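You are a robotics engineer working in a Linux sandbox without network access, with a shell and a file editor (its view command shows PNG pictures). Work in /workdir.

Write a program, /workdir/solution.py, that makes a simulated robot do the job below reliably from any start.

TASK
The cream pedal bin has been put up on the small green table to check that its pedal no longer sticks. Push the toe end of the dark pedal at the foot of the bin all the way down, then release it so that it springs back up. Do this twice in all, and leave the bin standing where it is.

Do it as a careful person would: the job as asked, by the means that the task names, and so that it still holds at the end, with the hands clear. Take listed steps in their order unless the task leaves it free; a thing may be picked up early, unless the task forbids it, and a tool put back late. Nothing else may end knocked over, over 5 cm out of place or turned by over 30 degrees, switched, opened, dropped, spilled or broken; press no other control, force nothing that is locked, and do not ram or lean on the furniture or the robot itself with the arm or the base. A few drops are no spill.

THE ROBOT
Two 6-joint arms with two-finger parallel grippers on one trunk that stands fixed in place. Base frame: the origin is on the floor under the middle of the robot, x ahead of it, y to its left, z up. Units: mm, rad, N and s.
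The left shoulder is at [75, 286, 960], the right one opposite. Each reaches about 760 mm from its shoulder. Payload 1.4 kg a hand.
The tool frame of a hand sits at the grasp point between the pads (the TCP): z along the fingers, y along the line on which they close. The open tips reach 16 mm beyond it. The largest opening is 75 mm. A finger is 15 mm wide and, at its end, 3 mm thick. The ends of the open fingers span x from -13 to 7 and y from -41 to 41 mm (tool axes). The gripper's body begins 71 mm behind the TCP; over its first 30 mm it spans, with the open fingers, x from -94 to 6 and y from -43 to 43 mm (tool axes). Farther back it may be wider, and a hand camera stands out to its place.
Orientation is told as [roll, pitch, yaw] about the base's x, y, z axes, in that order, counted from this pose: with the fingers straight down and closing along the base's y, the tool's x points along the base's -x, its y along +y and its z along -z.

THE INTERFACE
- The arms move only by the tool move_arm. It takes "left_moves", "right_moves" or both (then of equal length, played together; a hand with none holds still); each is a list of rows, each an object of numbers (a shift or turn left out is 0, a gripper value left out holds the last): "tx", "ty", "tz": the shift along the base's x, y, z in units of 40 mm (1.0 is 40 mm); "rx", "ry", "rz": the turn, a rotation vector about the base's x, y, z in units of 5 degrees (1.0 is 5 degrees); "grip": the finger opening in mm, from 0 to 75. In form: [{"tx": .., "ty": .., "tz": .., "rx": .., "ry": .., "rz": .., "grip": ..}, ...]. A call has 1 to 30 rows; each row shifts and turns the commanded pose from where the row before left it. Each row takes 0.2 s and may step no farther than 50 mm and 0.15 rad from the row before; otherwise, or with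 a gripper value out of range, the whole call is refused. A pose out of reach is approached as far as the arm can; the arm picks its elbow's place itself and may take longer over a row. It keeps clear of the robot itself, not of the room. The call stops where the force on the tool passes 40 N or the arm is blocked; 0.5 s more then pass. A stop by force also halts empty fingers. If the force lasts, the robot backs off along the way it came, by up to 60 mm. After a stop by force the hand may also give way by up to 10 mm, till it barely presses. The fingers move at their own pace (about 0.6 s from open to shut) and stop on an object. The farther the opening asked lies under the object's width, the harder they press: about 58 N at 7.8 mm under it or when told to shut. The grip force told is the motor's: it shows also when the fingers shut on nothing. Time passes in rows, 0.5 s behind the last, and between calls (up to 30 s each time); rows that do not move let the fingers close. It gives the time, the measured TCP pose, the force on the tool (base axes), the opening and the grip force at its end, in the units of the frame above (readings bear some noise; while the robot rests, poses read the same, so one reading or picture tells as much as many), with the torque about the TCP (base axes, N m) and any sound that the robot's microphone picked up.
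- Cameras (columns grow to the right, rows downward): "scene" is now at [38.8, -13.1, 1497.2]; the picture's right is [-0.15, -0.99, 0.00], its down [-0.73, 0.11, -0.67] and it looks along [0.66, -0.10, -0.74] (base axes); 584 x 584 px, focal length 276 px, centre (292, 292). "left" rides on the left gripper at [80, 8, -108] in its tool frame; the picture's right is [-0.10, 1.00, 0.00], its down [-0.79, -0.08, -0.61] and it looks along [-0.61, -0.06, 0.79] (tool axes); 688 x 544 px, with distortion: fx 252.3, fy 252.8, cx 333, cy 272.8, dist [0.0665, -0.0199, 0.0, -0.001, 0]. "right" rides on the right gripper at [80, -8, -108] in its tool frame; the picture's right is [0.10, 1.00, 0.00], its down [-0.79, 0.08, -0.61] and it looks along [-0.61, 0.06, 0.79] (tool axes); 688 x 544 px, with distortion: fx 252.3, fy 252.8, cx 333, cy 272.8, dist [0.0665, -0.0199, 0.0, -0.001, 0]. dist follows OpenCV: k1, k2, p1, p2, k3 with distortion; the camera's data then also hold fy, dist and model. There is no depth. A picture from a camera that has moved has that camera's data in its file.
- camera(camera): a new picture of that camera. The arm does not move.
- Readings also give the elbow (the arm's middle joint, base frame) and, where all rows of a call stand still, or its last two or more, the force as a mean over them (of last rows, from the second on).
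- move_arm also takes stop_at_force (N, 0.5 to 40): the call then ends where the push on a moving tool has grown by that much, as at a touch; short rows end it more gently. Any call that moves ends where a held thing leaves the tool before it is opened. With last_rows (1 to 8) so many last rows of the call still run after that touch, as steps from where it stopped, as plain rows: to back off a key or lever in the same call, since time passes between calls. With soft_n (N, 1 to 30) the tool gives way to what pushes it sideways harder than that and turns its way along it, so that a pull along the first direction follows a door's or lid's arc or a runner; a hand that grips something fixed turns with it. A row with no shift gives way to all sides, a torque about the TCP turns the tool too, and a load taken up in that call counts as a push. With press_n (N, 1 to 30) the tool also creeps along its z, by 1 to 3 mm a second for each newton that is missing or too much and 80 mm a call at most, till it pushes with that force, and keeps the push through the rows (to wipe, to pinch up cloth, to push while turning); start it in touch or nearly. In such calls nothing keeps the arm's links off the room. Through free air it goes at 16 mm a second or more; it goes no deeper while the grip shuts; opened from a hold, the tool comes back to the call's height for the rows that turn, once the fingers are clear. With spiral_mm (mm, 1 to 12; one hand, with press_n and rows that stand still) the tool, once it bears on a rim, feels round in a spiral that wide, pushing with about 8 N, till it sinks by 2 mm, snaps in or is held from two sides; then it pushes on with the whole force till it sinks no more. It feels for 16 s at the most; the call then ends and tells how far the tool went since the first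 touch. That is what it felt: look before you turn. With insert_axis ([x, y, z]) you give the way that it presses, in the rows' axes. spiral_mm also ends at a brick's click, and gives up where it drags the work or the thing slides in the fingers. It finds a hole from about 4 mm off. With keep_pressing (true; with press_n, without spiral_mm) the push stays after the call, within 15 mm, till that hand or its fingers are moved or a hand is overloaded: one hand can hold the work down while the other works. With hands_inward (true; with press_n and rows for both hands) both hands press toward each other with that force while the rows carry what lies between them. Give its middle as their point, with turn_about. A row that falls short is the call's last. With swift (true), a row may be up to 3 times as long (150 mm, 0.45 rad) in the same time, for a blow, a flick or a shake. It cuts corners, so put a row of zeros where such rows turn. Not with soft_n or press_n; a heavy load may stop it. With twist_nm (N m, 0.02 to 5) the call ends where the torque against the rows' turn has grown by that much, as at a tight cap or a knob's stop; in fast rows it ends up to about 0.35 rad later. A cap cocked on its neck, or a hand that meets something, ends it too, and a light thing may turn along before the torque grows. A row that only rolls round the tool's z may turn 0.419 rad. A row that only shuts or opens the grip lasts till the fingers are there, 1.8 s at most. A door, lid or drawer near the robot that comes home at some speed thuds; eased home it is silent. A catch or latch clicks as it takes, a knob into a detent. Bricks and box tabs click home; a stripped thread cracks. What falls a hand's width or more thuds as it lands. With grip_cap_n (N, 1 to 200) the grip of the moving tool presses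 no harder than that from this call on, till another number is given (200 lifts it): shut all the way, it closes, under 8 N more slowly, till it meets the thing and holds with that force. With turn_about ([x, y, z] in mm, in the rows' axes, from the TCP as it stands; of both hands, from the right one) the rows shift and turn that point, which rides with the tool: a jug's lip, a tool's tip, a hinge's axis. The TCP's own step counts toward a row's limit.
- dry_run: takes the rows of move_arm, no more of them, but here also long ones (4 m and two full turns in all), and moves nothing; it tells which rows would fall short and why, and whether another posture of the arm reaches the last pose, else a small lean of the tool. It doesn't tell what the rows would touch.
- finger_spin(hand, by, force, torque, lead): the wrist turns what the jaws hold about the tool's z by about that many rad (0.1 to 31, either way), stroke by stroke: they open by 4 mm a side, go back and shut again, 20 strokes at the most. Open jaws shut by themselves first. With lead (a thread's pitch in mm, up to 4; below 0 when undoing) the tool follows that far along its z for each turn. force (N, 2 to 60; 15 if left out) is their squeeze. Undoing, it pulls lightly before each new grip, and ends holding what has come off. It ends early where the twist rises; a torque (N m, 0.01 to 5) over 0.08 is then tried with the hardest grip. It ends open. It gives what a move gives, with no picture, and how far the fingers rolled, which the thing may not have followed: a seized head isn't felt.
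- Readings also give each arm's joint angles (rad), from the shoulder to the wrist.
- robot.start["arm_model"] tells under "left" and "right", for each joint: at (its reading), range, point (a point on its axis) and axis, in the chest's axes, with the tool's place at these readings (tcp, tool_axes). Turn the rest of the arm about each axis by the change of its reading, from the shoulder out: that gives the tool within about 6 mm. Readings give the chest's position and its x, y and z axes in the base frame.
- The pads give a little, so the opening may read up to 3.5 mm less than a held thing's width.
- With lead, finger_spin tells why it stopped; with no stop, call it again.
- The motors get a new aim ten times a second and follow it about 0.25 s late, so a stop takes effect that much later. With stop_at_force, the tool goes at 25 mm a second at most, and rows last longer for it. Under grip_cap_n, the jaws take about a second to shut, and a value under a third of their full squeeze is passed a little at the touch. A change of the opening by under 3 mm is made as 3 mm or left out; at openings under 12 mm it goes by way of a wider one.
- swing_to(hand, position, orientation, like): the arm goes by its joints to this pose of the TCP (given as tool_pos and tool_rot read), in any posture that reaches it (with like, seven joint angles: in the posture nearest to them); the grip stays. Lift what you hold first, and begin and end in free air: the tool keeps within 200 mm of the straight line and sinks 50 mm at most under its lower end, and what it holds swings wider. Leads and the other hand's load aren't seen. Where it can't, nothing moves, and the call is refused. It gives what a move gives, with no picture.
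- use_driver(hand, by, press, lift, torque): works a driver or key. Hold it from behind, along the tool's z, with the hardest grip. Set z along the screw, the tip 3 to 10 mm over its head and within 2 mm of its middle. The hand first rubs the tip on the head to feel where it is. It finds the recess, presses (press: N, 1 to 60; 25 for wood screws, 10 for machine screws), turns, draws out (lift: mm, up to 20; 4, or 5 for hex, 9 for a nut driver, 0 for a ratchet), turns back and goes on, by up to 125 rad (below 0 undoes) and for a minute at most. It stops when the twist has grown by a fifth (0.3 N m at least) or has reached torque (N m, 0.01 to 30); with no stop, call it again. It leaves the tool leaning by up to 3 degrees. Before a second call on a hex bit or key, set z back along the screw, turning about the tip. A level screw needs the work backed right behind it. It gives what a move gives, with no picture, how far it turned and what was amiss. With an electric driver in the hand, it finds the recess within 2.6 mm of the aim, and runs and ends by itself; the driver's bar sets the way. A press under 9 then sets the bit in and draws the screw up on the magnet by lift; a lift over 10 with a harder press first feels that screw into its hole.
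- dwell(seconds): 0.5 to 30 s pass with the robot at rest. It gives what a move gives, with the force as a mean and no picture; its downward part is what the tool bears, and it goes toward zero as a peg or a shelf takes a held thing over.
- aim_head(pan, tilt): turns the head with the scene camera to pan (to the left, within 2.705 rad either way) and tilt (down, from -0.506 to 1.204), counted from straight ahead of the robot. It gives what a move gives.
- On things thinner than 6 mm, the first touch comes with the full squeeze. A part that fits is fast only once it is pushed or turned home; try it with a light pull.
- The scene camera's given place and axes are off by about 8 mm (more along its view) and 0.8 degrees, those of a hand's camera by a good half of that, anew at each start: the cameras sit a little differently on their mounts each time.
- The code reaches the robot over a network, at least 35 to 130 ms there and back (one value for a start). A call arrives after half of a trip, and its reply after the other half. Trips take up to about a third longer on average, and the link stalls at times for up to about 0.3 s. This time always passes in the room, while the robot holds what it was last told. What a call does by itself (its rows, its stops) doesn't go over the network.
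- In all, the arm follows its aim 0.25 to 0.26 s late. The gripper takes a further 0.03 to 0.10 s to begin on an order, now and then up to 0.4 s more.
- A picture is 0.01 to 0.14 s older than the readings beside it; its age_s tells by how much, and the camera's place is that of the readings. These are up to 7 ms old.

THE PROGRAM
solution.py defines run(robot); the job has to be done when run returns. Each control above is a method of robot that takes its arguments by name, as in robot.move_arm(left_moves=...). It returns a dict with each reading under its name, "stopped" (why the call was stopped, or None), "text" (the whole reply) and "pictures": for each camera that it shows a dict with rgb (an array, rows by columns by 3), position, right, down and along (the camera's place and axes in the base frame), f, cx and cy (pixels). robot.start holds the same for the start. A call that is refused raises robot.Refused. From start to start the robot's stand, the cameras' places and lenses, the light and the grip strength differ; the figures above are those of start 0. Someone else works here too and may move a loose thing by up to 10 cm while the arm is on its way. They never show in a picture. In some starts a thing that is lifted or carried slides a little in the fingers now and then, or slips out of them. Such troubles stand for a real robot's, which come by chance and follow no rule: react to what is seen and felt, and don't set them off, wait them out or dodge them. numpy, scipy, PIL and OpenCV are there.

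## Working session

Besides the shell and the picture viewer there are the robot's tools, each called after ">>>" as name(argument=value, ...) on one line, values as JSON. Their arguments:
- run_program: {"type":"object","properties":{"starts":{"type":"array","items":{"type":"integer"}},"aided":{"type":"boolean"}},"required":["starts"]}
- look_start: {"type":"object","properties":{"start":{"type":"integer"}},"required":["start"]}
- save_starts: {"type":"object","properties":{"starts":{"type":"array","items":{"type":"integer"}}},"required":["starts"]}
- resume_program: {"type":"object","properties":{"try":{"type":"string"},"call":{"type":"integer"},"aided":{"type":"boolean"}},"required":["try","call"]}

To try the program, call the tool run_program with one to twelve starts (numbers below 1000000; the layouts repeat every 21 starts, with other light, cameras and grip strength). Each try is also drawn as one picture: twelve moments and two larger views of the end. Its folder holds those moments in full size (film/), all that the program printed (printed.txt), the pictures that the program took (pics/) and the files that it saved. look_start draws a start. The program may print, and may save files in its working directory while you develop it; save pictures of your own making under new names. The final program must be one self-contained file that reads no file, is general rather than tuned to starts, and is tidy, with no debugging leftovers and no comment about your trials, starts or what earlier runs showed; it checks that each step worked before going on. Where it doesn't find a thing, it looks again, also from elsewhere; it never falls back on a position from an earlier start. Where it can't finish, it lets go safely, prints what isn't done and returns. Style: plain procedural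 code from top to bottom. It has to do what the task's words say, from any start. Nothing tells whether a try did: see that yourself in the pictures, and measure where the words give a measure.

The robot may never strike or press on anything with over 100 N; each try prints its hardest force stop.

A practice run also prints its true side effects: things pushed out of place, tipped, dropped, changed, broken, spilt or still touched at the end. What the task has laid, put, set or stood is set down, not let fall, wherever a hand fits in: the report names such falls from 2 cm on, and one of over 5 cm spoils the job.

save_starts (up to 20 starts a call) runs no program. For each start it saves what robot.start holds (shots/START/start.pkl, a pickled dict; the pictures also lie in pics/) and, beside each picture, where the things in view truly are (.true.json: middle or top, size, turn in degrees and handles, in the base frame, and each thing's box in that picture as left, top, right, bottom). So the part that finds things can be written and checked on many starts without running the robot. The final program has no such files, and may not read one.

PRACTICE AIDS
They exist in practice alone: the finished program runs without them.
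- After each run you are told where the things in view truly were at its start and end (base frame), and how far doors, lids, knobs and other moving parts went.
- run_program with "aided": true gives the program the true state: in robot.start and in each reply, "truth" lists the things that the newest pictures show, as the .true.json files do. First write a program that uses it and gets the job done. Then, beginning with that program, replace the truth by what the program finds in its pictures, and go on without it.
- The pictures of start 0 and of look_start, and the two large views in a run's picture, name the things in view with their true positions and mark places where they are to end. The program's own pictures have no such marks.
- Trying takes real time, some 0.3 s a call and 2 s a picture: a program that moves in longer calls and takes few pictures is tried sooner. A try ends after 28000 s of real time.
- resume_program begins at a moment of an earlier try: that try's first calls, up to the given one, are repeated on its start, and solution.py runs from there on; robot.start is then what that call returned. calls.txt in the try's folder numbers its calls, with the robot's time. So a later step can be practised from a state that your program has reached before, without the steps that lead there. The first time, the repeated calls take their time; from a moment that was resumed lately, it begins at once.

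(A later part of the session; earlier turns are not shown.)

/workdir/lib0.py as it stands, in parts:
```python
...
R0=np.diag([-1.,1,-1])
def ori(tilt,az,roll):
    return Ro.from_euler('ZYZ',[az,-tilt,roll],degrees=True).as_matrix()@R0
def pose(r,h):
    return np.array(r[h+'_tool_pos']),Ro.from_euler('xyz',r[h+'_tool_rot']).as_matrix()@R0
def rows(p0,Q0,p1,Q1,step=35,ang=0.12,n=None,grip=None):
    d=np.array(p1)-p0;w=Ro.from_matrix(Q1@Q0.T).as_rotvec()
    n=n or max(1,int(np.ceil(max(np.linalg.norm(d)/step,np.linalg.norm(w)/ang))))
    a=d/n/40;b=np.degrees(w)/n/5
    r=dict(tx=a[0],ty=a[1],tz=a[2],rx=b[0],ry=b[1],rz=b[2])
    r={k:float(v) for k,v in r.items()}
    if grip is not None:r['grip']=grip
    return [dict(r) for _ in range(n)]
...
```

>>> run_program(starts=[0,1,2,3,4,5,14,22], aided=true)

```text
start 0: the program ran to its end; ended at 55 s after 17 calls; force stops 0; side effects: none; picture: runs/011_start0/film.png
truly, at the start (base frame, mm): pedal middle [620.0, -50.0, 839.0], turned to -0.0 degrees (shut 0.0, open 6.0)
truly, at the end (base frame, mm): pedal middle [620.0, -50.0, 839.0], turned to -0.0 degrees (shut 0.0, open 6.0); pedal bin middle [770.0, -50.0, 972.0], turned -90.0 degrees; pedal bin lid middle [769.0, -50.0, 1163.0], turned to -0.0 degrees (shut 0.0, open 94.0)
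truly, parts that move: pedal turns from 0 (shut) to 6 (open) degrees: -0 at the start, -0 to 6.5 on the way, -0 at the end; pedal bin lid turns from 0 (shut) to 94 (open) degrees: -0 at the start, -0 to 17.2 on the way, -0 at the end
far 7.5 [508.5, -90.0, 940.1] [-0.745, -0.005, 1.907] F [-0.7, -1.1, 2.3] T [-0.04, 0.05, -0.09] None [-0.0, [770.0, -50.0, 972.0], -0.0] []
near 9.2 [606.2, -51.4, 885.1] [-0.744, 0.0, 1.916] F [-9.1, -3.6, -0.3] T [0.08, -0.11, -0.06] None [-0.0, [770.0, -50.0, 972.0], -0.0] []
touch 10.8 [608.9, -50.1, 851.1] [-0.748, 0.0, 1.915] F [0.5, 0.2, 2.6] T [-0.01, 0.05, -0.02] None [-0.0, [770.0, -50.0, 972.0], -0.0] []
cyc7 15.9 [618.9, -44.1, 848.3] [-0.811, -0.007, 1.92] F [-4.8, -2.0, 5.5] T [0.03, -0.07, 0.0] None [0.0, [770.0, -50.0, 972.0], -0.0] []
    None
cyc10 20.9 [619.6, -43.6, 848.3] [-0.813, -0.012, 1.925] F [-4.2, -1.6, 5.3] T [0.06, -0.07, -0.05] None [0.0, [770.0, -50.0, 972.0], -0.0] []
    None
cyc13 26.0 [619.1, -44.1, 848.3] [-0.811, -0.012, 1.924] F [-2.7, -2.2, 5.5] T [0.06, 0.01, 0.01] None [0.0, [770.0, -50.0, 972.0], -0.0] []
    None
cyc16 31.0 [619.8, -43.7, 841.5] [-0.812, -0.005, 1.923] F [-3.8, -1.6, 4.9] T [0.15, 0.01, 0.0] None [1.6, [770.0, -50.0, 972.0], 17.2] []
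    None
cyc19 36.1 [619.7, -43.0, 831.5] [-0.796, -0.011, 1.935] F [-1.9, -0.7, 3.6] T [0.03, -0.09, 0.07] None [4.2, [770.0, -50.0, 972.0]] []
    thud, click
cyc22 41.2 [616.5, -45.7, 824.0] [-0.773, -0.01, 1.937] F [8.8, 3.9, -1.1] T [0.01, -0.12, 0.05] None [6.3, [770.0, -50.0, 972.0]] []
    None
cyc25 46.2 [615.3, -45.2, 822.4] [-0.768, -0.009, 1.937] F [-0.1, -0.7, 0.1] T [0.1, -0.12, 0.03] None [6.5, [770.0, -50.0, 972.0]] []
    None
cyc28 51.3 [615.1, -46.2, 822.3] [-0.77, -0.009, 1.936] F [-1.7, -1.8, 1.4] T [0.07, -0.12, 0.04] None [6.5, [770.0, -50.0, 972.0]] []
    None
up 55.4 [605.6, -52.8, 883.0] [-0.71, 0.0, 1.925] F [0.0, 0.1, -2.2] T [0.01, -0.04, 0.07] None [-0.0, [770.0, -50.0, 972.0], -0.0] []

start 1: the program ran to its end; ended at 55 s after 17 calls; force stops 0; side effects: none; picture: runs/011_start1/film.png
truly, at the start (base frame, mm): pedal middle [570.0, 0.0, 839.0], turned to -0.0 degrees (shut 0.0, open 6.0)
truly, at the end (base frame, mm): pedal middle [570.0, 0.0, 839.0], turned to -0.0 degrees (shut 0.0, open 6.0); pedal bin middle [720.0, 0.0, 972.0], turned -90.0 degrees; pedal bin lid middle [719.0, 0.0, 1163.0], turned to -0.0 degrees (shut 0.0, open 94.0)
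truly, parts that move: pedal turns from 0 (shut) to 6 (open) degrees: -0 at the start, -0 to 6.5 on the way, -0 at the end; pedal bin lid turns from 0 (shut) to 94 (open) degrees: -0 at the start, -0 to 32.6 on the way, -0 at the end
far 7.4 [457.8, -42.4, 939.4] [-0.745, -0.002, 1.906] F [-0.3, -1.9, 2.6] T [-0.03, 0.09, -0.04] None [-0.0, [720.0, 0.0, 972.0], -0.0] []
near 9.2 [555.2, -2.5, 885.6] [-0.745, 0.002, 1.915] F [-5.6, -4.4, 1.0] T [0.02, -0.02, -0.08] None [-0.0, [720.0, 0.0, 972.0], -0.0] []
touch 10.7 [558.9, 0.2, 854.8] [-0.758, -0.002, 1.914] F [-1.5, -1.2, 3.2] T [-0.04, 0.05, -0.04] None [0.0, [720.0, 0.0, 972.0], -0.0] []
cyc7 15.8 [569.0, 6.4, 852.8] [-0.82, -0.014, 1.922] F [-3.5, -1.9, 5.4] T [0.01, -0.07, 0.01] None [0.0, [720.0, 0.0, 972.0], -0.0] []
    None
cyc10 20.9 [570.2, 7.1, 852.8] [-0.824, -0.012, 1.925] F [-2.8, -1.1, 4.4] T [0.05, -0.12, -0.04] None [0.0, [720.0, 0.0, 972.0], -0.0] []
    None
cyc13 25.9 [568.4, 5.8, 853.0] [-0.822, -0.011, 1.922] F [2.5, 1.3, 4.4] T [0.0, -0.09, 0.08] None [0.0, [720.0, 0.0, 972.0], -0.0] []
    thud
cyc16 31.0 [566.5, 4.2, 840.4] [-0.796, -0.004, 1.925] F [-1.1, 0.6, 3.8] T [0.01, 0.01, 0.04] None [3.1, [720.0, 0.0, 972.0], 32.6] []
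    click
cyc19 36.2 [565.1, 2.1, 827.6] [-0.773, -0.014, 1.932] F [6.0, 5.7, -1.4] T [0.05, -0.11, 0.01] None [6.4, [720.0, 0.0, 972.0]] []
    click
cyc22 41.3 [562.7, 3.0, 827.4] [-0.768, -0.014, 1.936] F [3.6, 3.0, 0.1] T [0.04, -0.11, 0.0] None [6.4, [720.0, 0.0, 972.0]] []
    None
cyc25 46.3 [562.9, 2.7, 826.6] [-0.768, -0.012, 1.934] F [1.1, 0.9, -0.9] T [0.09, -0.09, 0.06] None [6.5, [720.0, 0.0, 972.0]] []
    None
cyc28 51.4 [562.8, 2.5, 826.4] [-0.766, -0.007, 1.929] F [2.5, 1.3, 0.4] T [0.02, -0.05, 0.05] None [6.5, [720.0, 0.0, 972.0]] []
    None
up 55.3 [555.8, -3.8, 883.7] [-0.72, 0.002, 1.924] F [0.1, -0.5, -2.5] T [0.03, -0.04, 0.04] None [-0.0, [720.0, 0.0, 972.0], -0.0] []

start 2: the program ran to its end; ended at 53 s after 17 calls; force stops 0; side effects: none; picture: runs/011_start2/film.png
truly, at the start (base frame, mm): pedal middle [620.0, 0.0, 839.0], turned to -0.0 degrees (shut 0.0, open 6.0)
truly, at the end (base frame, mm): pedal middle [620.0, 0.0, 839.0], turned to -0.0 degrees (shut 0.0, open 6.0); pedal bin middle [770.0, 0.0, 972.0], turned -90.0 degrees; pedal bin lid middle [769.0, 0.0, 1163.0], turned to -0.0 degrees (shut 0.0, open 94.0)
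truly, parts that move: pedal turns from 0 (shut) to 6 (open) degrees: -0 at the start, -0 to 6.5 on the way, -0 at the end; pedal bin lid turns from 0 (shut) to 94 (open) degrees: -0 at the start, -0 to -0 on the way, -0 at the end
far 7.5 [505.5, -45.0, 932.9] [-0.722, 0.005, 1.904] F [-5.4, -4.9, 0.0] T [0.01, 0.02, -0.07] None [-0.0, [770.0, 0.0, 972.0], -0.0] []
near 9.3 [605.6, -2.5, 884.3] [-0.74, 0.0, 1.909] F [-10.9, -6.1, -0.4] T [0.05, -0.07, -0.08] None [-0.0, [770.0, 0.0, 972.0], -0.0] []
touch 10.9 [607.8, -1.6, 849.0] [-0.742, 0.0, 1.909] F [-0.2, 1.0, 1.2] T [-0.08, 0.06, -0.09] None [-0.0, [770.0, 0.0, 972.0], -0.0] []
cyc7 16.0 [618.2, 5.4, 845.1] [-0.81, -0.014, 1.923] F [0.1, 1.7, 4.8] T [0.01, -0.06, 0.02] None [0.0, [770.0, 0.0, 972.0], -0.0] []
    None
cyc10 21.1 [618.5, 5.0, 844.9] [-0.81, -0.011, 1.923] F [0.6, 0.1, 5.1] T [0.02, 0.03, 0.02] None [0.0, [770.0, 0.0, 972.0], -0.0] []
    None
cyc13 26.2 [619.7, 5.0, 844.5] [-0.817, -0.011, 1.922] F [-6.3, -3.0, 4.5] T [0.09, -0.15, 0.03] None [0.0, [770.0, 0.0, 972.0], -0.0] []
    thud
cyc16 31.2 [616.7, 3.8, 828.0] [-0.791, -0.01, 1.927] F [-0.3, 0.9, 2.4] T [0.1, -0.11, 0.08] None [4.1, [770.0, 0.0, 972.0]] []
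    click
cyc19 36.3 [614.6, 4.0, 819.7] [-0.775, -0.012, 1.934] F [8.6, 5.5, -1.1] T [0.06, -0.14, 0.12] None [6.3, [770.0, 0.0, 972.0]] []
    None
cyc22 41.4 [613.8, 3.2, 818.8] [-0.77, -0.009, 1.931] F [0.8, 0.5, -0.8] T [0.07, -0.1, 0.11] None [6.5, [770.0, 0.0, 972.0]] []
    None
cyc25 46.5 [613.4, 2.3, 818.6] [-0.768, -0.01, 1.931] F [-0.7, -1.3, -0.5] T [0.03, -0.11, 0.03] None [6.5, [770.0, 0.0, 972.0]] []
    None
cyc28 49.6 [618.0, 1.3, 822.6] [-0.801, -0.002, 1.93] F [-4.6, -3.8, 1.5] T [0.02, 0.04, -0.06] stopped in row 13 (right hand): the arm was blocked; the commanded pose is now the measured one [5.3, [770.0, 0.0, 972.0]] []
    None
up 53.4 [594.0, -11.2, 865.3] [-0.63, 0.009, 1.925] F [0.4, -0.3, -1.0] T [-0.01, -0.1, 0.03] None [-0.0, [770.0, 0.0, 972.0], -0.0] []

start 3: the program ran to its end; ended at 55 s after 17 calls; force stops 0; side effects: none; picture: runs/011_start3/film.png
truly, at the start (base frame, mm): pedal middle [620.0, -50.0, 839.0], turned to -0.0 degrees (shut 0.0, open 6.0)
truly, at the end (base frame, mm): pedal middle [620.0, -50.0, 839.0], turned to -0.0 degrees (shut 0.0, open 6.0); pedal bin middle [770.0, -50.0, 972.0], turned -90.0 degrees; pedal bin lid middle [769.0, -50.0, 1163.0], turned to -0.0 degrees (shut 0.0, open 94.0)
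truly, parts that move: pedal turns from 0 (shut) to 6 (open) degrees: -0 at the start, -0 to 6.5 on the way, -0 at the end; pedal bin lid turns from 0 (shut) to 94 (open) degrees: -0 at the start, -0 to 36.2 on the way, -0 at the end
far 7.5 [508.7, -91.5, 939.0] [-0.74, 0.002, 1.906] F [-3.2, -2.0, 1.9] T [-0.07, 0.08, -0.07] None [-0.0, [770.0, -50.0, 972.0], -0.0] []
near 9.3 [606.1, -52.0, 884.2] [-0.744, 0.0, 1.915] F [-9.9, -4.3, 0.0] T [0.05, -0.11, -0.08] None [-0.0, [770.0, -50.0, 972.0], -0.0] []
touch 10.8 [610.5, -49.8, 853.5] [-0.757, -0.002, 1.915] F [-1.1, 0.1, 2.2] T [-0.01, 0.04, -0.04] None [-0.0, [770.0, -50.0, 972.0], -0.0] []
cyc7 15.9 [620.0, -44.7, 851.8] [-0.815, -0.007, 1.923] F [3.4, 1.6, 4.8] T [-0.09, 0.01, 0.02] None [0.0, [770.0, -50.0, 972.0], -0.0] []
    None
cyc10 20.9 [622.0, -43.2, 851.2] [-0.826, -0.003, 1.929] F [-3.0, -1.2, 4.6] T [0.04, -0.16, 0.03] None [0.0, [770.0, -50.0, 972.0], -0.0] []
    None
cyc13 26.0 [621.1, -44.4, 851.6] [-0.813, 0.002, 1.923] F [0.1, 1.3, 5.1] T [0.0, 0.07, 0.01] None [0.0, [770.0, -50.0, 972.0], -0.0] []
    thud
cyc16 31.1 [617.7, -45.8, 837.3] [-0.792, 0.003, 1.923] F [-4.3, -2.5, 3.7] T [0.06, -0.12, 0.07] None [3.5, [770.0, -50.0, 972.0], 36.2] []
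    click
cyc19 36.1 [616.7, -46.0, 825.7] [-0.775, -0.009, 1.939] F [0.5, 0.6, -0.1] T [0.07, -0.09, 0.01] None [6.5, [770.0, -50.0, 972.0]] []
    None
cyc22 41.2 [615.3, -46.2, 825.6] [-0.768, -0.005, 1.934] F [6.6, 3.1, -0.3] T [0.01, -0.02, 0.08] None [6.5, [770.0, -50.0, 972.0]] []
    None
cyc25 46.2 [614.1, -46.8, 825.8] [-0.764, -0.005, 1.936] F [-0.1, -0.6, -1.0] T [0.08, -0.11, 0.03] None [6.5, [770.0, -50.0, 972.0]] []
    None
cyc28 51.3 [614.5, -48.5, 825.0] [-0.765, -0.005, 1.934] F [0.1, -0.5, 1.4] T [0.05, -0.09, 0.02] None [6.5, [770.0, -50.0, 972.0]] []
    None
up 55.2 [606.8, -54.0, 883.2] [-0.714, 0.004, 1.922] F [0.7, 0.3, -1.8] T [0.03, -0.06, 0.01] None [-0.0, [770.0, -50.0, 972.0], -0.0] []

start 4: the program ran to its end; ended at 55 s after 17 calls; force stops 0; side effects: none; picture: runs/011_start4/film.png
truly, at the start (base frame, mm): pedal middle [570.0, 0.0, 839.0], turned to -0.0 degrees (shut 0.0, open 6.0)
truly, at the end (base frame, mm): pedal middle [570.0, 0.0, 839.0], turned to -0.0 degrees (shut 0.0, open 6.0); pedal bin middle [720.0, 0.0, 972.0], turned -90.0 degrees; pedal bin lid middle [719.0, 0.0, 1163.0], turned to -0.0 degrees (shut 0.0, open 94.0)
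truly, parts that move: pedal turns from 0 (shut) to 6 (open) degrees: -0 at the start, -0 to 6.5 on the way, -0 at the end; pedal bin lid turns from 0 (shut) to 94 (open) degrees: -0 at the start, -0 to 33.1 on the way, -0 at the end
far 7.6 [458.7, -42.4, 938.9] [-0.74, -0.004, 1.908] F [-4.1, -3.1, 0.8] T [0.04, -0.07, -0.11] None [-0.0, [720.0, 0.0, 972.0], -0.0] []
near 9.4 [555.3, -4.5, 885.7] [-0.746, -0.004, 1.915] F [-9.4, -6.8, -0.2] T [0.06, -0.07, -0.09] None [-0.0, [720.0, 0.0, 972.0], -0.0] []
touch 10.9 [564.1, 2.5, 875.4] [-0.804, -0.01, 1.91] F [-2.4, -0.5, 7.4] T [-0.05, 0.15, -0.03] None [0.0, [720.0, 0.0, 972.0], -0.0] []
cyc7 16.0 [562.5, 1.9, 874.7] [-0.794, -0.002, 1.911] F [-3.5, -1.3, 7.8] T [-0.09, 0.07, -0.06] None [0.0, [720.0, 0.0, 972.0], -0.0] []
    None
cyc10 21.0 [563.2, 2.2, 874.5] [-0.796, 0.0, 1.915] F [-8.4, -4.6, 8.2] T [-0.01, 0.13, 0.05] None [0.0, [720.0, 0.0, 972.0], -0.0] []
    None
cyc13 26.1 [562.9, 2.2, 870.2] [-0.794, 0.002, 1.915] F [-6.6, -3.4, 7.9] T [-0.08, 0.11, 0.06] None [1.1, [720.0, 0.0, 972.0], 11.6] []
    None
cyc16 31.1 [563.7, 2.2, 862.6] [-0.777, -0.002, 1.922] F [-5.3, -0.9, 6.3] T [0.0, 0.04, 0.05] None [3.2, [720.0, 0.0, 972.0], 33.1] []
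    thud
cyc19 36.1 [564.1, 1.8, 850.5] [-0.768, -0.009, 1.931] F [-3.2, -2.3, 1.8] T [0.08, -0.04, -0.01] None [6.4, [720.0, 0.0, 972.0]] []
    click
cyc22 41.2 [563.0, 2.7, 850.6] [-0.77, -0.012, 1.934] F [-1.3, -1.7, 1.1] T [0.04, -0.07, 0.07] None [6.5, [720.0, 0.0, 972.0]] []
    None
cyc25 46.2 [562.5, 2.7, 850.2] [-0.77, -0.011, 1.934] F [-0.8, -1.0, 2.2] T [0.03, -0.03, 0.01] None [6.5, [720.0, 0.0, 972.0]] []
    None
cyc28 51.3 [563.0, 1.5, 850.4] [-0.763, -0.003, 1.93] F [4.2, 2.5, 0.1] T [0.01, -0.05, 0.07] None [6.5, [720.0, 0.0, 972.0]] []
    None
up 54.5 [555.1, -4.7, 884.0] [-0.716, 0.005, 1.924] F [1.2, 1.1, -1.6] T [0.04, -0.02, 0.0] None [-0.0, [720.0, 0.0, 972.0], -0.0] []

start 5: the program ran to its end; ended at 52 s after 17 calls; force stops 0; side effects: waste bin pedal is still touched; picture: runs/011_start5/film.png
truly, at the start (base frame, mm): pedal middle [620.0, 0.0, 839.0], turned to -0.0 degrees (shut 0.0, open 6.0)
truly, at the end (base frame, mm): pedal middle [620.0, 0.0, 839.0], turned to 0.0 degrees (shut 0.0, open 6.0); pedal bin middle [770.0, 0.0, 972.0], turned -90.0 degrees; pedal bin lid middle [769.0, 0.0, 1163.0], turned to -0.0 degrees (shut 0.0, open 94.0)
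truly, parts that move: pedal turns from 0 (shut) to 6 (open) degrees: -0 at the start, -0 to 6.5 on the way, 0 at the end; pedal bin lid turns from 0 (shut) to 94 (open) degrees: -0 at the start, -0 to 27.8 on the way, -0 at the end
far 7.6 [506.4, -43.8, 936.6] [-0.733, 0.003, 1.909] F [0.2, -0.8, 1.1] T [0.01, 0.1, -0.07] None [-0.0, [770.0, 0.0, 972.0], -0.0] []
near 9.4 [605.7, -2.8, 886.0] [-0.747, 0.002, 1.918] F [-9.5, -5.6, -0.7] T [0.02, -0.07, -0.01] None [-0.0, [770.0, 0.0, 972.0], -0.0] []
touch 11.0 [612.0, 1.2, 866.7] [-0.778, -0.002, 1.913] F [2.3, 2.5, 5.5] T [-0.08, 0.15, -0.01] None [0.0, [770.0, 0.0, 972.0], -0.0] []
cyc7 16.0 [611.6, 1.5, 865.1] [-0.778, 0.007, 1.916] F [-3.2, -1.1, 7.0] T [-0.13, 0.03, -0.09] None [0.0, [770.0, 0.0, 972.0], -0.0] []
    None
cyc10 21.1 [611.5, 1.5, 865.0] [-0.785, 0.014, 1.909] F [-10.8, -5.9, 5.4] T [-0.05, -0.08, -0.11] None [0.0, [770.0, 0.0, 972.0], -0.0] []
    None
cyc13 26.1 [610.5, 1.0, 854.5] [-0.769, 0.009, 1.918] F [-2.3, 1.7, 5.6] T [-0.02, -0.03, -0.04] None [2.7, [770.0, 0.0, 972.0], 27.8] []
    None
cyc16 31.2 [610.2, 2.5, 839.4] [-0.756, -0.004, 1.931] F [-1.7, -1.2, -0.1] T [0.07, -0.05, 0.05] None [6.5, [770.0, 0.0, 972.0]] []
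    click
cyc19 36.3 [610.2, 0.9, 839.6] [-0.752, -0.005, 1.928] F [-0.1, -1.6, 1.7] T [-0.02, 0.0, 0.02] None [6.4, [770.0, 0.0, 972.0]] []
    None
cyc22 41.3 [608.8, 1.2, 839.1] [-0.749, -0.004, 1.929] F [-5.9, -3.9, 1.4] T [0.02, -0.13, -0.02] None [6.5, [770.0, 0.0, 972.0]] []
    None
cyc25 46.4 [609.2, -0.1, 838.8] [-0.752, 0.0, 1.929] F [-3.2, -1.7, 0.6] T [-0.07, -0.09, -0.05] None [6.5, [770.0, 0.0, 972.0]] []
    None
cyc28 49.2 [611.5, 1.7, 842.8] [-0.777, 0.005, 1.934] F [-7.6, -5.7, 1.8] T [0.0, -0.11, -0.03] stopped in row 11 (right hand): the arm was blocked (hand on something outside); the commanded pose is now the measured one [5.6, [770.0, 0.0, 972.0]] []
    None
up 52.3 [599.0, -5.0, 868.2] [-0.667, -0.005, 1.932] F [-0.6, -0.8, -2.0] T [-0.01, -0.09, -0.01] None [0.0, [770.0, 0.0, 972.0], -0.0] []

start 14: the program ran to its end; ended at 56 s after 17 calls; force stops 0; side effects: none; picture: runs/011_start14/film.png
truly, at the start (base frame, mm): pedal middle [570.0, 0.0, 839.0], turned to -0.0 degrees (shut 0.0, open 6.0); pedal bin middle [720.0, 0.0, 972.0], turned -90.0 degrees
truly, at the end (base frame, mm): pedal middle [570.0, 0.0, 839.0], turned to -0.0 degrees (shut 0.0, open 6.0); pedal bin middle [720.0, 0.0, 972.0], turned -90.0 degrees; pedal bin lid middle [719.0, 0.0, 1163.0], turned to -0.0 degrees (shut 0.0, open 94.0)
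truly, parts that move: pedal turns from 0 (shut) to 6 (open) degrees: -0 at the start, -0 to 6.5 on the way, -0 at the end; pedal bin lid turns from 0 (shut) to 94 (open) degrees: -0 at the start, -0 to 18.2 on the way, -0 at the end
far 7.7 [455.5, -42.6, 937.9] [-0.738, 0.0, 1.906] F [-0.2, -1.0, 1.1] T [-0.05, 0.04, -0.12] None [-0.0, [720.0, 0.0, 972.0], -0.0] []
near 9.4 [555.5, -3.2, 886.2] [-0.749, -0.004, 1.915] F [-7.6, -4.8, -0.2] T [0.02, -0.1, -0.08] None [-0.0, [720.0, 0.0, 972.0], -0.0] []
touch 11.0 [561.5, 0.8, 866.5] [-0.782, -0.009, 1.913] F [-1.7, 0.0, 5.3] T [-0.02, 0.1, -0.04] None [0.0, [720.0, 0.0, 972.0], -0.0] []
cyc7 16.1 [561.2, 1.2, 864.8] [-0.785, -0.005, 1.915] F [-7.2, -3.6, 8.2] T [-0.05, 0.11, -0.01] None [0.0, [720.0, 0.0, 972.0], -0.0] []
    None
cyc10 21.4 [561.9, 1.1, 865.3] [-0.792, 0.0, 1.911] F [-2.3, -1.2, 8.0] T [-0.04, 0.14, 0.06] None [0.0, [720.0, 0.0, 972.0], -0.0] []
    None
cyc13 26.5 [561.7, 1.3, 858.1] [-0.78, 0.002, 1.913] F [-7.5, -3.8, 7.9] T [0.13, 0.1, 0.1] None [1.7, [720.0, 0.0, 972.0], 18.2] []
    None
cyc16 31.6 [562.0, 2.2, 843.2] [-0.766, -0.011, 1.925] F [-0.4, 0.9, 2.8] T [0.06, 0.01, 0.01] None [5.7, [720.0, 0.0, 972.0]] []
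    click
cyc19 36.7 [562.3, 2.0, 840.7] [-0.767, -0.01, 1.929] F [6.1, 6.2, 0.7] T [0.0, -0.01, 0.04] None [6.5, [720.0, 0.0, 972.0]] []
    None
cyc22 41.8 [562.1, 2.1, 840.3] [-0.764, -0.005, 1.929] F [-1.4, -0.6, 0.8] T [0.02, -0.12, -0.02] None [6.5, [720.0, 0.0, 972.0]] []
    None
cyc25 46.9 [561.8, 1.4, 840.1] [-0.759, -0.005, 1.929] F [3.3, 2.1, 2.2] T [-0.03, 0.0, 0.09] None [6.5, [720.0, 0.0, 972.0]] []
    None
cyc28 52.0 [561.2, 1.8, 840.3] [-0.759, -0.005, 1.927] F [6.4, 3.7, 0.4] T [-0.06, 0.07, 0.06] None [6.5, [720.0, 0.0, 972.0]] []
    None
up 55.8 [555.9, -4.0, 885.8] [-0.717, 0.005, 1.923] F [2.9, 2.9, -1.1] T [-0.03, 0.04, -0.02] None [-0.0, [720.0, 0.0, 972.0], -0.0] []

start 22: the program ran to its end; ended at 55 s after 17 calls; force stops 0; side effects: none; picture: runs/011_start22/film.png
truly, at the start (base frame, mm): pedal middle [570.0, 0.0, 839.0], turned to -0.0 degrees (shut 0.0, open 6.0); pedal bin middle [720.0, 0.0, 972.0], turned -90.0 degrees
truly, at the end (base frame, mm): pedal middle [570.0, 0.0, 839.0], turned to -0.0 degrees (shut 0.0, open 6.0); pedal bin middle [720.0, 0.0, 972.0], turned -90.0 degrees; pedal bin lid middle [719.0, 0.0, 1163.0], turned to -0.0 degrees (shut 0.0, open 94.0)
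truly, parts that move: pedal turns from 0 (shut) to 6 (open) degrees: -0 at the start, -0 to 6.5 on the way, -0 at the end; pedal bin lid turns from 0 (shut) to 94 (open) degrees: -0 at the start, -0 to 23.7 on the way, -0 at the end
far 7.5 [456.9, -42.4, 940.1] [-0.738, 0.0, 1.908] F [-0.4, -0.9, 1.5] T [-0.05, 0.07, -0.05] None [-0.0, [720.0, 0.0, 972.0], -0.0] []
near 9.2 [555.7, -3.0, 886.7] [-0.742, 0.0, 1.915] F [-7.0, -5.0, 0.0] T [0.01, -0.07, -0.05] None [-0.0, [720.0, 0.0, 972.0], -0.0] []
touch 10.8 [558.9, -0.3, 855.1] [-0.756, -0.003, 1.915] F [-0.3, 1.7, 3.5] T [-0.06, 0.11, -0.03] None [0.0, [720.0, 0.0, 972.0], -0.0] []
cyc7 15.8 [568.0, 5.9, 852.9] [-0.814, -0.012, 1.92] F [-3.7, -1.8, 5.5] T [-0.01, -0.11, 0.0] None [0.0, [720.0, 0.0, 972.0], -0.0] []
    None
cyc10 20.9 [570.1, 7.0, 853.0] [-0.822, -0.01, 1.925] F [-1.7, -1.2, 3.1] T [0.04, -0.13, -0.01] None [0.0, [720.0, 0.0, 972.0], -0.0] []
    None
cyc13 25.9 [570.4, 6.3, 852.7] [-0.825, -0.01, 1.923] F [-2.5, -1.1, 5.0] T [0.02, -0.07, 0.02] None [0.0, [720.0, 0.0, 972.0], -0.0] []
    None
cyc16 30.9 [567.2, 4.4, 844.0] [-0.799, -0.007, 1.925] F [3.3, 3.3, 4.0] T [0.04, -0.09, 0.0] None [2.3, [720.0, 0.0, 972.0], 23.7] []
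    None
cyc19 36.0 [565.1, 4.1, 827.4] [-0.775, -0.016, 1.935] F [4.7, 1.7, 0.8] T [0.04, -0.09, 0.07] None [6.4, [720.0, 0.0, 972.0]] []
    thud, click
cyc22 41.0 [564.4, 4.1, 826.9] [-0.77, -0.016, 1.936] F [5.3, 2.6, -0.5] T [0.04, -0.1, 0.08] None [6.5, [720.0, 0.0, 972.0]] []
    None
cyc25 46.0 [565.5, 1.4, 826.3] [-0.765, -0.01, 1.932] F [-2.6, -1.1, 0.5] T [0.02, -0.15, -0.04] None [6.5, [720.0, 0.0, 972.0]] []
    None
cyc28 51.1 [563.8, 3.5, 826.6] [-0.763, -0.01, 1.932] F [-1.7, -1.3, 0.7] T [0.04, -0.06, 0.06] None [6.5, [720.0, 0.0, 972.0]] []
    None
up 54.9 [556.7, -3.6, 885.9] [-0.71, 0.005, 1.923] F [3.4, 1.9, -2.3] T [0.01, 0.0, -0.01] None [-0.0, [720.0, 0.0, 972.0], -0.0] []
```

```bash
cd /workdir; for d in $(ls -d runs/* | tail -8); do echo $d; cut -c1-190 $d/printed.txt | sed 's/ T \[[^]]*\]//' | tail -n +2 | tr '\n' '~' | sed 's/~    / /g' | tr '~' '\n'; done
```

```text
runs/011_start0
near 9.2 [606.2, -51.4, 885.1] [-0.744, 0.0, 1.916] F [-9.1, -3.6, -0.3] None [-0.0, [770.0, -50.0, 972.0], -0.0] []
touch 10.8 [608.9, -50.1, 851.1] [-0.748, 0.0, 1.915] F [0.5, 0.2, 2.6] None [-0.0, [770.0, -50.0, 972.0], -0.0] []
cyc7 15.9 [618.9, -44.1, 848.3] [-0.811, -0.007, 1.92] F [-4.8, -2.0, 5.5] None [0.0, [770.0, -50.0, 972.0], -0.0] [] None
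cyc10 20.9 [619.6, -43.6, 848.3] [-0.813, -0.012, 1.925] F [-4.2, -1.6, 5.3] None [0.0, [770.0, -50.0, 972.0], -0.0] [] None
cyc13 26.0 [619.1, -44.1, 848.3] [-0.811, -0.012, 1.924] F [-2.7, -2.2, 5.5] None [0.0, [770.0, -50.0, 972.0], -0.0] [] None
cyc16 31.0 [619.8, -43.7, 841.5] [-0.812, -0.005, 1.923] F [-3.8, -1.6, 4.9] None [1.6, [770.0, -50.0, 972.0], 17.2] [] None
cyc19 36.1 [619.7, -43.0, 831.5] [-0.796, -0.011, 1.935] F [-1.9, -0.7, 3.6] None [4.2, [770.0, -50.0, 972.0]] [] thud, click
cyc22 41.2 [616.5, -45.7, 824.0] [-0.773, -0.01, 1.937] F [8.8, 3.9, -1.1] None [6.3, [770.0, -50.0, 972.0]] [] None
cyc25 46.2 [615.3, -45.2, 822.4] [-0.768, -0.009, 1.937] F [-0.1, -0.7, 0.1] None [6.5, [770.0, -50.0, 972.0]] [] None
cyc28 51.3 [615.1, -46.2, 822.3] [-0.77, -0.009, 1.936] F [-1.7, -1.8, 1.4] None [6.5, [770.0, -50.0, 972.0]] [] None
up 55.4 [605.6, -52.8, 883.0] [-0.71, 0.0, 1.925] F [0.0, 0.1, -2.2] None [-0.0, [770.0, -50.0, 972.0], -0.0] []
runs/011_start1
near 9.2 [555.2, -2.5, 885.6] [-0.745, 0.002, 1.915] F [-5.6, -4.4, 1.0] None [-0.0, [720.0, 0.0, 972.0], -0.0] []
touch 10.7 [558.9, 0.2, 854.8] [-0.758, -0.002, 1.914] F [-1.5, -1.2, 3.2] None [0.0, [720.0, 0.0, 972.0], -0.0] []
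cyc7 15.8 [569.0, 6.4, 852.8] [-0.82, -0.014, 1.922] F [-3.5, -1.9, 5.4] None [0.0, [720.0, 0.0, 972.0], -0.0] [] None
cyc10 20.9 [570.2, 7.1, 852.8] [-0.824, -0.012, 1.925] F [-2.8, -1.1, 4.4] None [0.0, [720.0, 0.0, 972.0], -0.0] [] None
cyc13 25.9 [568.4, 5.8, 853.0] [-0.822, -0.011, 1.922] F [2.5, 1.3, 4.4] None [0.0, [720.0, 0.0, 972.0], -0.0] [] thud
cyc16 31.0 [566.5, 4.2, 840.4] [-0.796, -0.004, 1.925] F [-1.1, 0.6, 3.8] None [3.1, [720.0, 0.0, 972.0], 32.6] [] click
cyc19 36.2 [565.1, 2.1, 827.6] [-0.773, -0.014, 1.932] F [6.0, 5.7, -1.4] None [6.4, [720.0, 0.0, 972.0]] [] click
cyc22 41.3 [562.7, 3.0, 827.4] [-0.768, -0.014, 1.936] F [3.6, 3.0, 0.1] None [6.4, [720.0, 0.0, 972.0]] [] None
cyc25 46.3 [562.9, 2.7, 826.6] [-0.768, -0.012, 1.934] F [1.1, 0.9, -0.9] None [6.5, [720.0, 0.0, 972.0]] [] None
cyc28 51.4 [562.8, 2.5, 826.4] [-0.766, -0.007, 1.929] F [2.5, 1.3, 0.4] None [6.5, [720.0, 0.0, 972.0]] [] None
up 55.3 [555.8, -3.8, 883.7] [-0.72, 0.002, 1.924] F [0.1, -0.5, -2.5] None [-0.0, [720.0, 0.0, 972.0], -0.0] []
runs/011_start14
near 9.4 [555.5, -3.2, 886.2] [-0.749, -0.004, 1.915] F [-7.6, -4.8, -0.2] None [-0.0, [720.0, 0.0, 972.0], -0.0] []
touch 11.0 [561.5, 0.8, 866.5] [-0.782, -0.009, 1.913] F [-1.7, 0.0, 5.3] None [0.0, [720.0, 0.0, 972.0], -0.0] []
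cyc7 16.1 [561.2, 1.2, 864.8] [-0.785, -0.005, 1.915] F [-7.2, -3.6, 8.2] None [0.0, [720.0, 0.0, 972.0], -0.0] [] None
cyc10 21.4 [561.9, 1.1, 865.3] [-0.792, 0.0, 1.911] F [-2.3, -1.2, 8.0] None [0.0, [720.0, 0.0, 972.0], -0.0] [] None
cyc13 26.5 [561.7, 1.3, 858.1] [-0.78, 0.002, 1.913] F [-7.5, -3.8, 7.9] None [1.7, [720.0, 0.0, 972.0], 18.2] [] None
cyc16 31.6 [562.0, 2.2, 843.2] [-0.766, -0.011, 1.925] F [-0.4, 0.9, 2.8] None [5.7, [720.0, 0.0, 972.0]] [] click
cyc19 36.7 [562.3, 2.0, 840.7] [-0.767, -0.01, 1.929] F [6.1, 6.2, 0.7] None [6.5, [720.0, 0.0, 972.0]] [] None
cyc22 41.8 [562.1, 2.1, 840.3] [-0.764, -0.005, 1.929] F [-1.4, -0.6, 0.8] None [6.5, [720.0, 0.0, 972.0]] [] None
cyc25 46.9 [561.8, 1.4, 840.1] [-0.759, -0.005, 1.929] F [3.3, 2.1, 2.2] None [6.5, [720.0, 0.0, 972.0]] [] None
cyc28 52.0 [561.2, 1.8, 840.3] [-0.759, -0.005, 1.927] F [6.4, 3.7, 0.4] None [6.5, [720.0, 0.0, 972.0]] [] None
up 55.8 [555.9, -4.0, 885.8] [-0.717, 0.005, 1.923] F [2.9, 2.9, -1.1] None [-0.0, [720.0, 0.0, 972.0], -0.0] []
runs/011_start2
near 9.3 [605.6, -2.5, 884.3] [-0.74, 0.0, 1.909] F [-10.9, -6.1, -0.4] None [-0.0, [770.0, 0.0, 972.0], -0.0] []
touch 10.9 [607.8, -1.6, 849.0] [-0.742, 0.0, 1.909] F [-0.2, 1.0, 1.2] None [-0.0, [770.0, 0.0, 972.0], -0.0] []
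cyc7 16.0 [618.2, 5.4, 845.1] [-0.81, -0.014, 1.923] F [0.1, 1.7, 4.8] None [0.0, [770.0, 0.0, 972.0], -0.0] [] None
cyc10 21.1 [618.5, 5.0, 844.9] [-0.81, -0.011, 1.923] F [0.6, 0.1, 5.1] None [0.0, [770.0, 0.0, 972.0], -0.0] [] None
cyc13 26.2 [619.7, 5.0, 844.5] [-0.817, -0.011, 1.922] F [-6.3, -3.0, 4.5] None [0.0, [770.0, 0.0, 972.0], -0.0] [] thud
cyc16 31.2 [616.7, 3.8, 828.0] [-0.791, -0.01, 1.927] F [-0.3, 0.9, 2.4] None [4.1, [770.0, 0.0, 972.0]] [] click
cyc19 36.3 [614.6, 4.0, 819.7] [-0.775, -0.012, 1.934] F [8.6, 5.5, -1.1] None [6.3, [770.0, 0.0, 972.0]] [] None
cyc22 41.4 [613.8, 3.2, 818.8] [-0.77, -0.009, 1.931] F [0.8, 0.5, -0.8] None [6.5, [770.0, 0.0, 972.0]] [] None
cyc25 46.5 [613.4, 2.3, 818.6] [-0.768, -0.01, 1.931] F [-0.7, -1.3, -0.5] None [6.5, [770.0, 0.0, 972.0]] [] None
cyc28 49.6 [618.0, 1.3, 822.6] [-0.801, -0.002, 1.93] F [-4.6, -3.8, 1.5] stopped in row 13 (right hand): the arm was blocked; the commanded pose is now the measured on None
up 53.4 [594.0, -11.2, 865.3] [-0.63, 0.009, 1.925] F [0.4, -0.3, -1.0] None [-0.0, [770.0, 0.0, 972.0], -0.0] []
runs/011_start22
near 9.2 [555.7, -3.0, 886.7] [-0.742, 0.0, 1.915] F [-7.0, -5.0, 0.0] None [-0.0, [720.0, 0.0, 972.0], -0.0] []
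touch 10.8 [558.9, -0.3, 855.1] [-0.756, -0.003, 1.915] F [-0.3, 1.7, 3.5] None [0.0, [720.0, 0.0, 972.0], -0.0] []
cyc7 15.8 [568.0, 5.9, 852.9] [-0.814, -0.012, 1.92] F [-3.7, -1.8, 5.5] None [0.0, [720.0, 0.0, 972.0], -0.0] [] None
cyc10 20.9 [570.1, 7.0, 853.0] [-0.822, -0.01, 1.925] F [-1.7, -1.2, 3.1] None [0.0, [720.0, 0.0, 972.0], -0.0] [] None
cyc13 25.9 [570.4, 6.3, 852.7] [-0.825, -0.01, 1.923] F [-2.5, -1.1, 5.0] None [0.0, [720.0, 0.0, 972.0], -0.0] [] None
cyc16 30.9 [567.2, 4.4, 844.0] [-0.799, -0.007, 1.925] F [3.3, 3.3, 4.0] None [2.3, [720.0, 0.0, 972.0], 23.7] [] None
cyc19 36.0 [565.1, 4.1, 827.4] [-0.775, -0.016, 1.935] F [4.7, 1.7, 0.8] None [6.4, [720.0, 0.0, 972.0]] [] thud, click
cyc22 41.0 [564.4, 4.1, 826.9] [-0.77, -0.016, 1.936] F [5.3, 2.6, -0.5] None [6.5, [720.0, 0.0, 972.0]] [] None
cyc25 46.0 [565.5, 1.4, 826.3] [-0.765, -0.01, 1.932] F [-2.6, -1.1, 0.5] None [6.5, [720.0, 0.0, 972.0]] [] None
cyc28 51.1 [563.8, 3.5, 826.6] [-0.763, -0.01, 1.932] F [-1.7, -1.3, 0.7] None [6.5, [720.0, 0.0, 972.0]] [] None
up 54.9 [556.7, -3.6, 885.9] [-0.71, 0.005, 1.923] F [3.4, 1.9, -2.3] None [-0.0, [720.0, 0.0, 972.0], -0.0] []
runs/011_start3
near 9.3 [606.1, -52.0, 884.2] [-0.744, 0.0, 1.915] F [-9.9, -4.3, 0.0] None [-0.0, [770.0, -50.0, 972.0], -0.0] []
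touch 10.8 [610.5, -49.8, 853.5] [-0.757, -0.002, 1.915] F [-1.1, 0.1, 2.2] None [-0.0, [770.0, -50.0, 972.0], -0.0] []
cyc7 15.9 [620.0, -44.7, 851.8] [-0.815, -0.007, 1.923] F [3.4, 1.6, 4.8] None [0.0, [770.0, -50.0, 972.0], -0.0] [] None
cyc10 20.9 [622.0, -43.2, 851.2] [-0.826, -0.003, 1.929] F [-3.0, -1.2, 4.6] None [0.0, [770.0, -50.0, 972.0], -0.0] [] None
cyc13 26.0 [621.1, -44.4, 851.6] [-0.813, 0.002, 1.923] F [0.1, 1.3, 5.1] None [0.0, [770.0, -50.0, 972.0], -0.0] [] thud
cyc16 31.1 [617.7, -45.8, 837.3] [-0.792, 0.003, 1.923] F [-4.3, -2.5, 3.7] None [3.5, [770.0, -50.0, 972.0], 36.2] [] click
cyc19 36.1 [616.7, -46.0, 825.7] [-0.775, -0.009, 1.939] F [0.5, 0.6, -0.1] None [6.5, [770.0, -50.0, 972.0]] [] None
cyc22 41.2 [615.3, -46.2, 825.6] [-0.768, -0.005, 1.934] F [6.6, 3.1, -0.3] None [6.5, [770.0, -50.0, 972.0]] [] None
cyc25 46.2 [614.1, -46.8, 825.8] [-0.764, -0.005, 1.936] F [-0.1, -0.6, -1.0] None [6.5, [770.0, -50.0, 972.0]] [] None
cyc28 51.3 [614.5, -48.5, 825.0] [-0.765, -0.005, 1.934] F [0.1, -0.5, 1.4] None [6.5, [770.0, -50.0, 972.0]] [] None
up 55.2 [606.8, -54.0, 883.2] [-0.714, 0.004, 1.922] F [0.7, 0.3, -1.8] None [-0.0, [770.0, -50.0, 972.0], -0.0] []
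runs/011_start4
near 9.4 [555.3, -4.5, 885.7] [-0.746, -0.004, 1.915] F [-9.4, -6.8, -0.2] None [-0.0, [720.0, 0.0, 972.0], -0.0] []
touch 10.9 [564.1, 2.5, 875.4] [-0.804, -0.01, 1.91] F [-2.4, -0.5, 7.4] None [0.0, [720.0, 0.0, 972.0], -0.0] []
cyc7 16.0 [562.5, 1.9, 874.7] [-0.794, -0.002, 1.911] F [-3.5, -1.3, 7.8] None [0.0, [720.0, 0.0, 972.0], -0.0] [] None
cyc10 21.0 [563.2, 2.2, 874.5] [-0.796, 0.0, 1.915] F [-8.4, -4.6, 8.2] None [0.0, [720.0, 0.0, 972.0], -0.0] [] None
cyc13 26.1 [562.9, 2.2, 870.2] [-0.794, 0.002, 1.915] F [-6.6, -3.4, 7.9] None [1.1, [720.0, 0.0, 972.0], 11.6] [] None
cyc16 31.1 [563.7, 2.2, 862.6] [-0.777, -0.002, 1.922] F [-5.3, -0.9, 6.3] None [3.2, [720.0, 0.0, 972.0], 33.1] [] thud
cyc19 36.1 [564.1, 1.8, 850.5] [-0.768, -0.009, 1.931] F [-3.2, -2.3, 1.8] None [6.4, [720.0, 0.0, 972.0]] [] click
cyc22 41.2 [563.0, 2.7, 850.6] [-0.77, -0.012, 1.934] F [-1.3, -1.7, 1.1] None [6.5, [720.0, 0.0, 972.0]] [] None
cyc25 46.2 [562.5, 2.7, 850.2] [-0.77, -0.011, 1.934] F [-0.8, -1.0, 2.2] None [6.5, [720.0, 0.0, 972.0]] [] None
cyc28 51.3 [563.0, 1.5, 850.4] [-0.763, -0.003, 1.93] F [4.2, 2.5, 0.1] None [6.5, [720.0, 0.0, 972.0]] [] None
up 54.5 [555.1, -4.7, 884.0] [-0.716, 0.005, 1.924] F [1.2, 1.1, -1.6] None [-0.0, [720.0, 0.0, 972.0], -0.0] []
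runs/011_start5
near 9.4 [605.7, -2.8, 886.0] [-0.747, 0.002, 1.918] F [-9.5, -5.6, -0.7] None [-0.0, [770.0, 0.0, 972.0], -0.0] []
touch 11.0 [612.0, 1.2, 866.7] [-0.778, -0.002, 1.913] F [2.3, 2.5, 5.5] None [0.0, [770.0, 0.0, 972.0], -0.0] []
cyc7 16.0 [611.6, 1.5, 865.1] [-0.778, 0.007, 1.916] F [-3.2, -1.1, 7.0] None [0.0, [770.0, 0.0, 972.0], -0.0] [] None
cyc10 21.1 [611.5, 1.5, 865.0] [-0.785, 0.014, 1.909] F [-10.8, -5.9, 5.4] None [0.0, [770.0, 0.0, 972.0], -0.0] [] None
cyc13 26.1 [610.5, 1.0, 854.5] [-0.769, 0.009, 1.918] F [-2.3, 1.7, 5.6] None [2.7, [770.0, 0.0, 972.0], 27.8] [] None
cyc16 31.2 [610.2, 2.5, 839.4] [-0.756, -0.004, 1.931] F [-1.7, -1.2, -0.1] None [6.5, [770.0, 0.0, 972.0]] [] click
cyc19 36.3 [610.2, 0.9, 839.6] [-0.752, -0.005, 1.928] F [-0.1, -1.6, 1.7] None [6.4, [770.0, 0.0, 972.0]] [] None
cyc22 41.3 [608.8, 1.2, 839.1] [-0.749, -0.004, 1.929] F [-5.9, -3.9, 1.4] None [6.5, [770.0, 0.0, 972.0]] [] None
cyc25 46.4 [609.2, -0.1, 838.8] [-0.752, 0.0, 1.929] F [-3.2, -1.7, 0.6] None [6.5, [770.0, 0.0, 972.0]] [] None
cyc28 49.2 [611.5, 1.7, 842.8] [-0.777, 0.005, 1.934] F [-7.6, -5.7, 1.8] stopped in row 11 (right hand): the arm was blocked (hand on something outside); the commanded None
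up 52.3 [599.0, -5.0, 868.2] [-0.667, -0.005, 1.932] F [-0.6, -0.8, -2.0] None [0.0, [770.0, 0.0, 972.0], -0.0] []
```

```bash
cd /workdir; cat lib0.py - > solution.py <<'E'
def run(robot):
    r=robot.start;data=[]
    ped=np.array([q for q in r['truth'] if q['name']=='pedal'][0]['handles'][0])
    cmd={h:pose(r,h) for h in ('left','right')}
    def go(h,p,Q,still=0,**k):
        r=robot.move_arm(**{h+'_moves':rows(*cmd[h],p,Q,**k)+[{}]*still})
        cmd[h]=pose(r,h) if r['stopped'] else (np.array(p),Q)
        if r['stopped']:print(r['stopped'])
        return r
    def shot(tag,c,r):
        data.append(dict(tag=tag,cam=c,pic=robot.camera(camera=c)['pictures'][c],ped=ped,r={k:v for k,v in r.items() if k!='pictures'}))
    for h,s in (('left',1),('right',-1)): r=go(h,[280,300*s,1000],R0,grip=0)
    r=robot.aim_head(pan=0.0,tilt=0.7);shot('scene','scene',r)
    for h,s in (('left',1),('right',-1)):
        Q=ori(42,-20*s,-90*s);goal=ped-16*Q[:,2]
        r=go(h,goal+[-150,50*s,100],Q);shot('far',h,r)
        r=go(h,goal+[-55,10*s,70],Q,step=20);shot('mid',h,r)
        r=go(h,goal+[-10,0,35],Q,step=15);shot('near',h,r)
        if h=='right': shot('scene_near','scene',r)
        r=go(h,goal+[-150,50*s,100],Q)
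        r=go(h,[280,300*s,1000],R0)
    pickle.dump(data,open('data.pkl','wb'))
E
```

```text
(no output)
```

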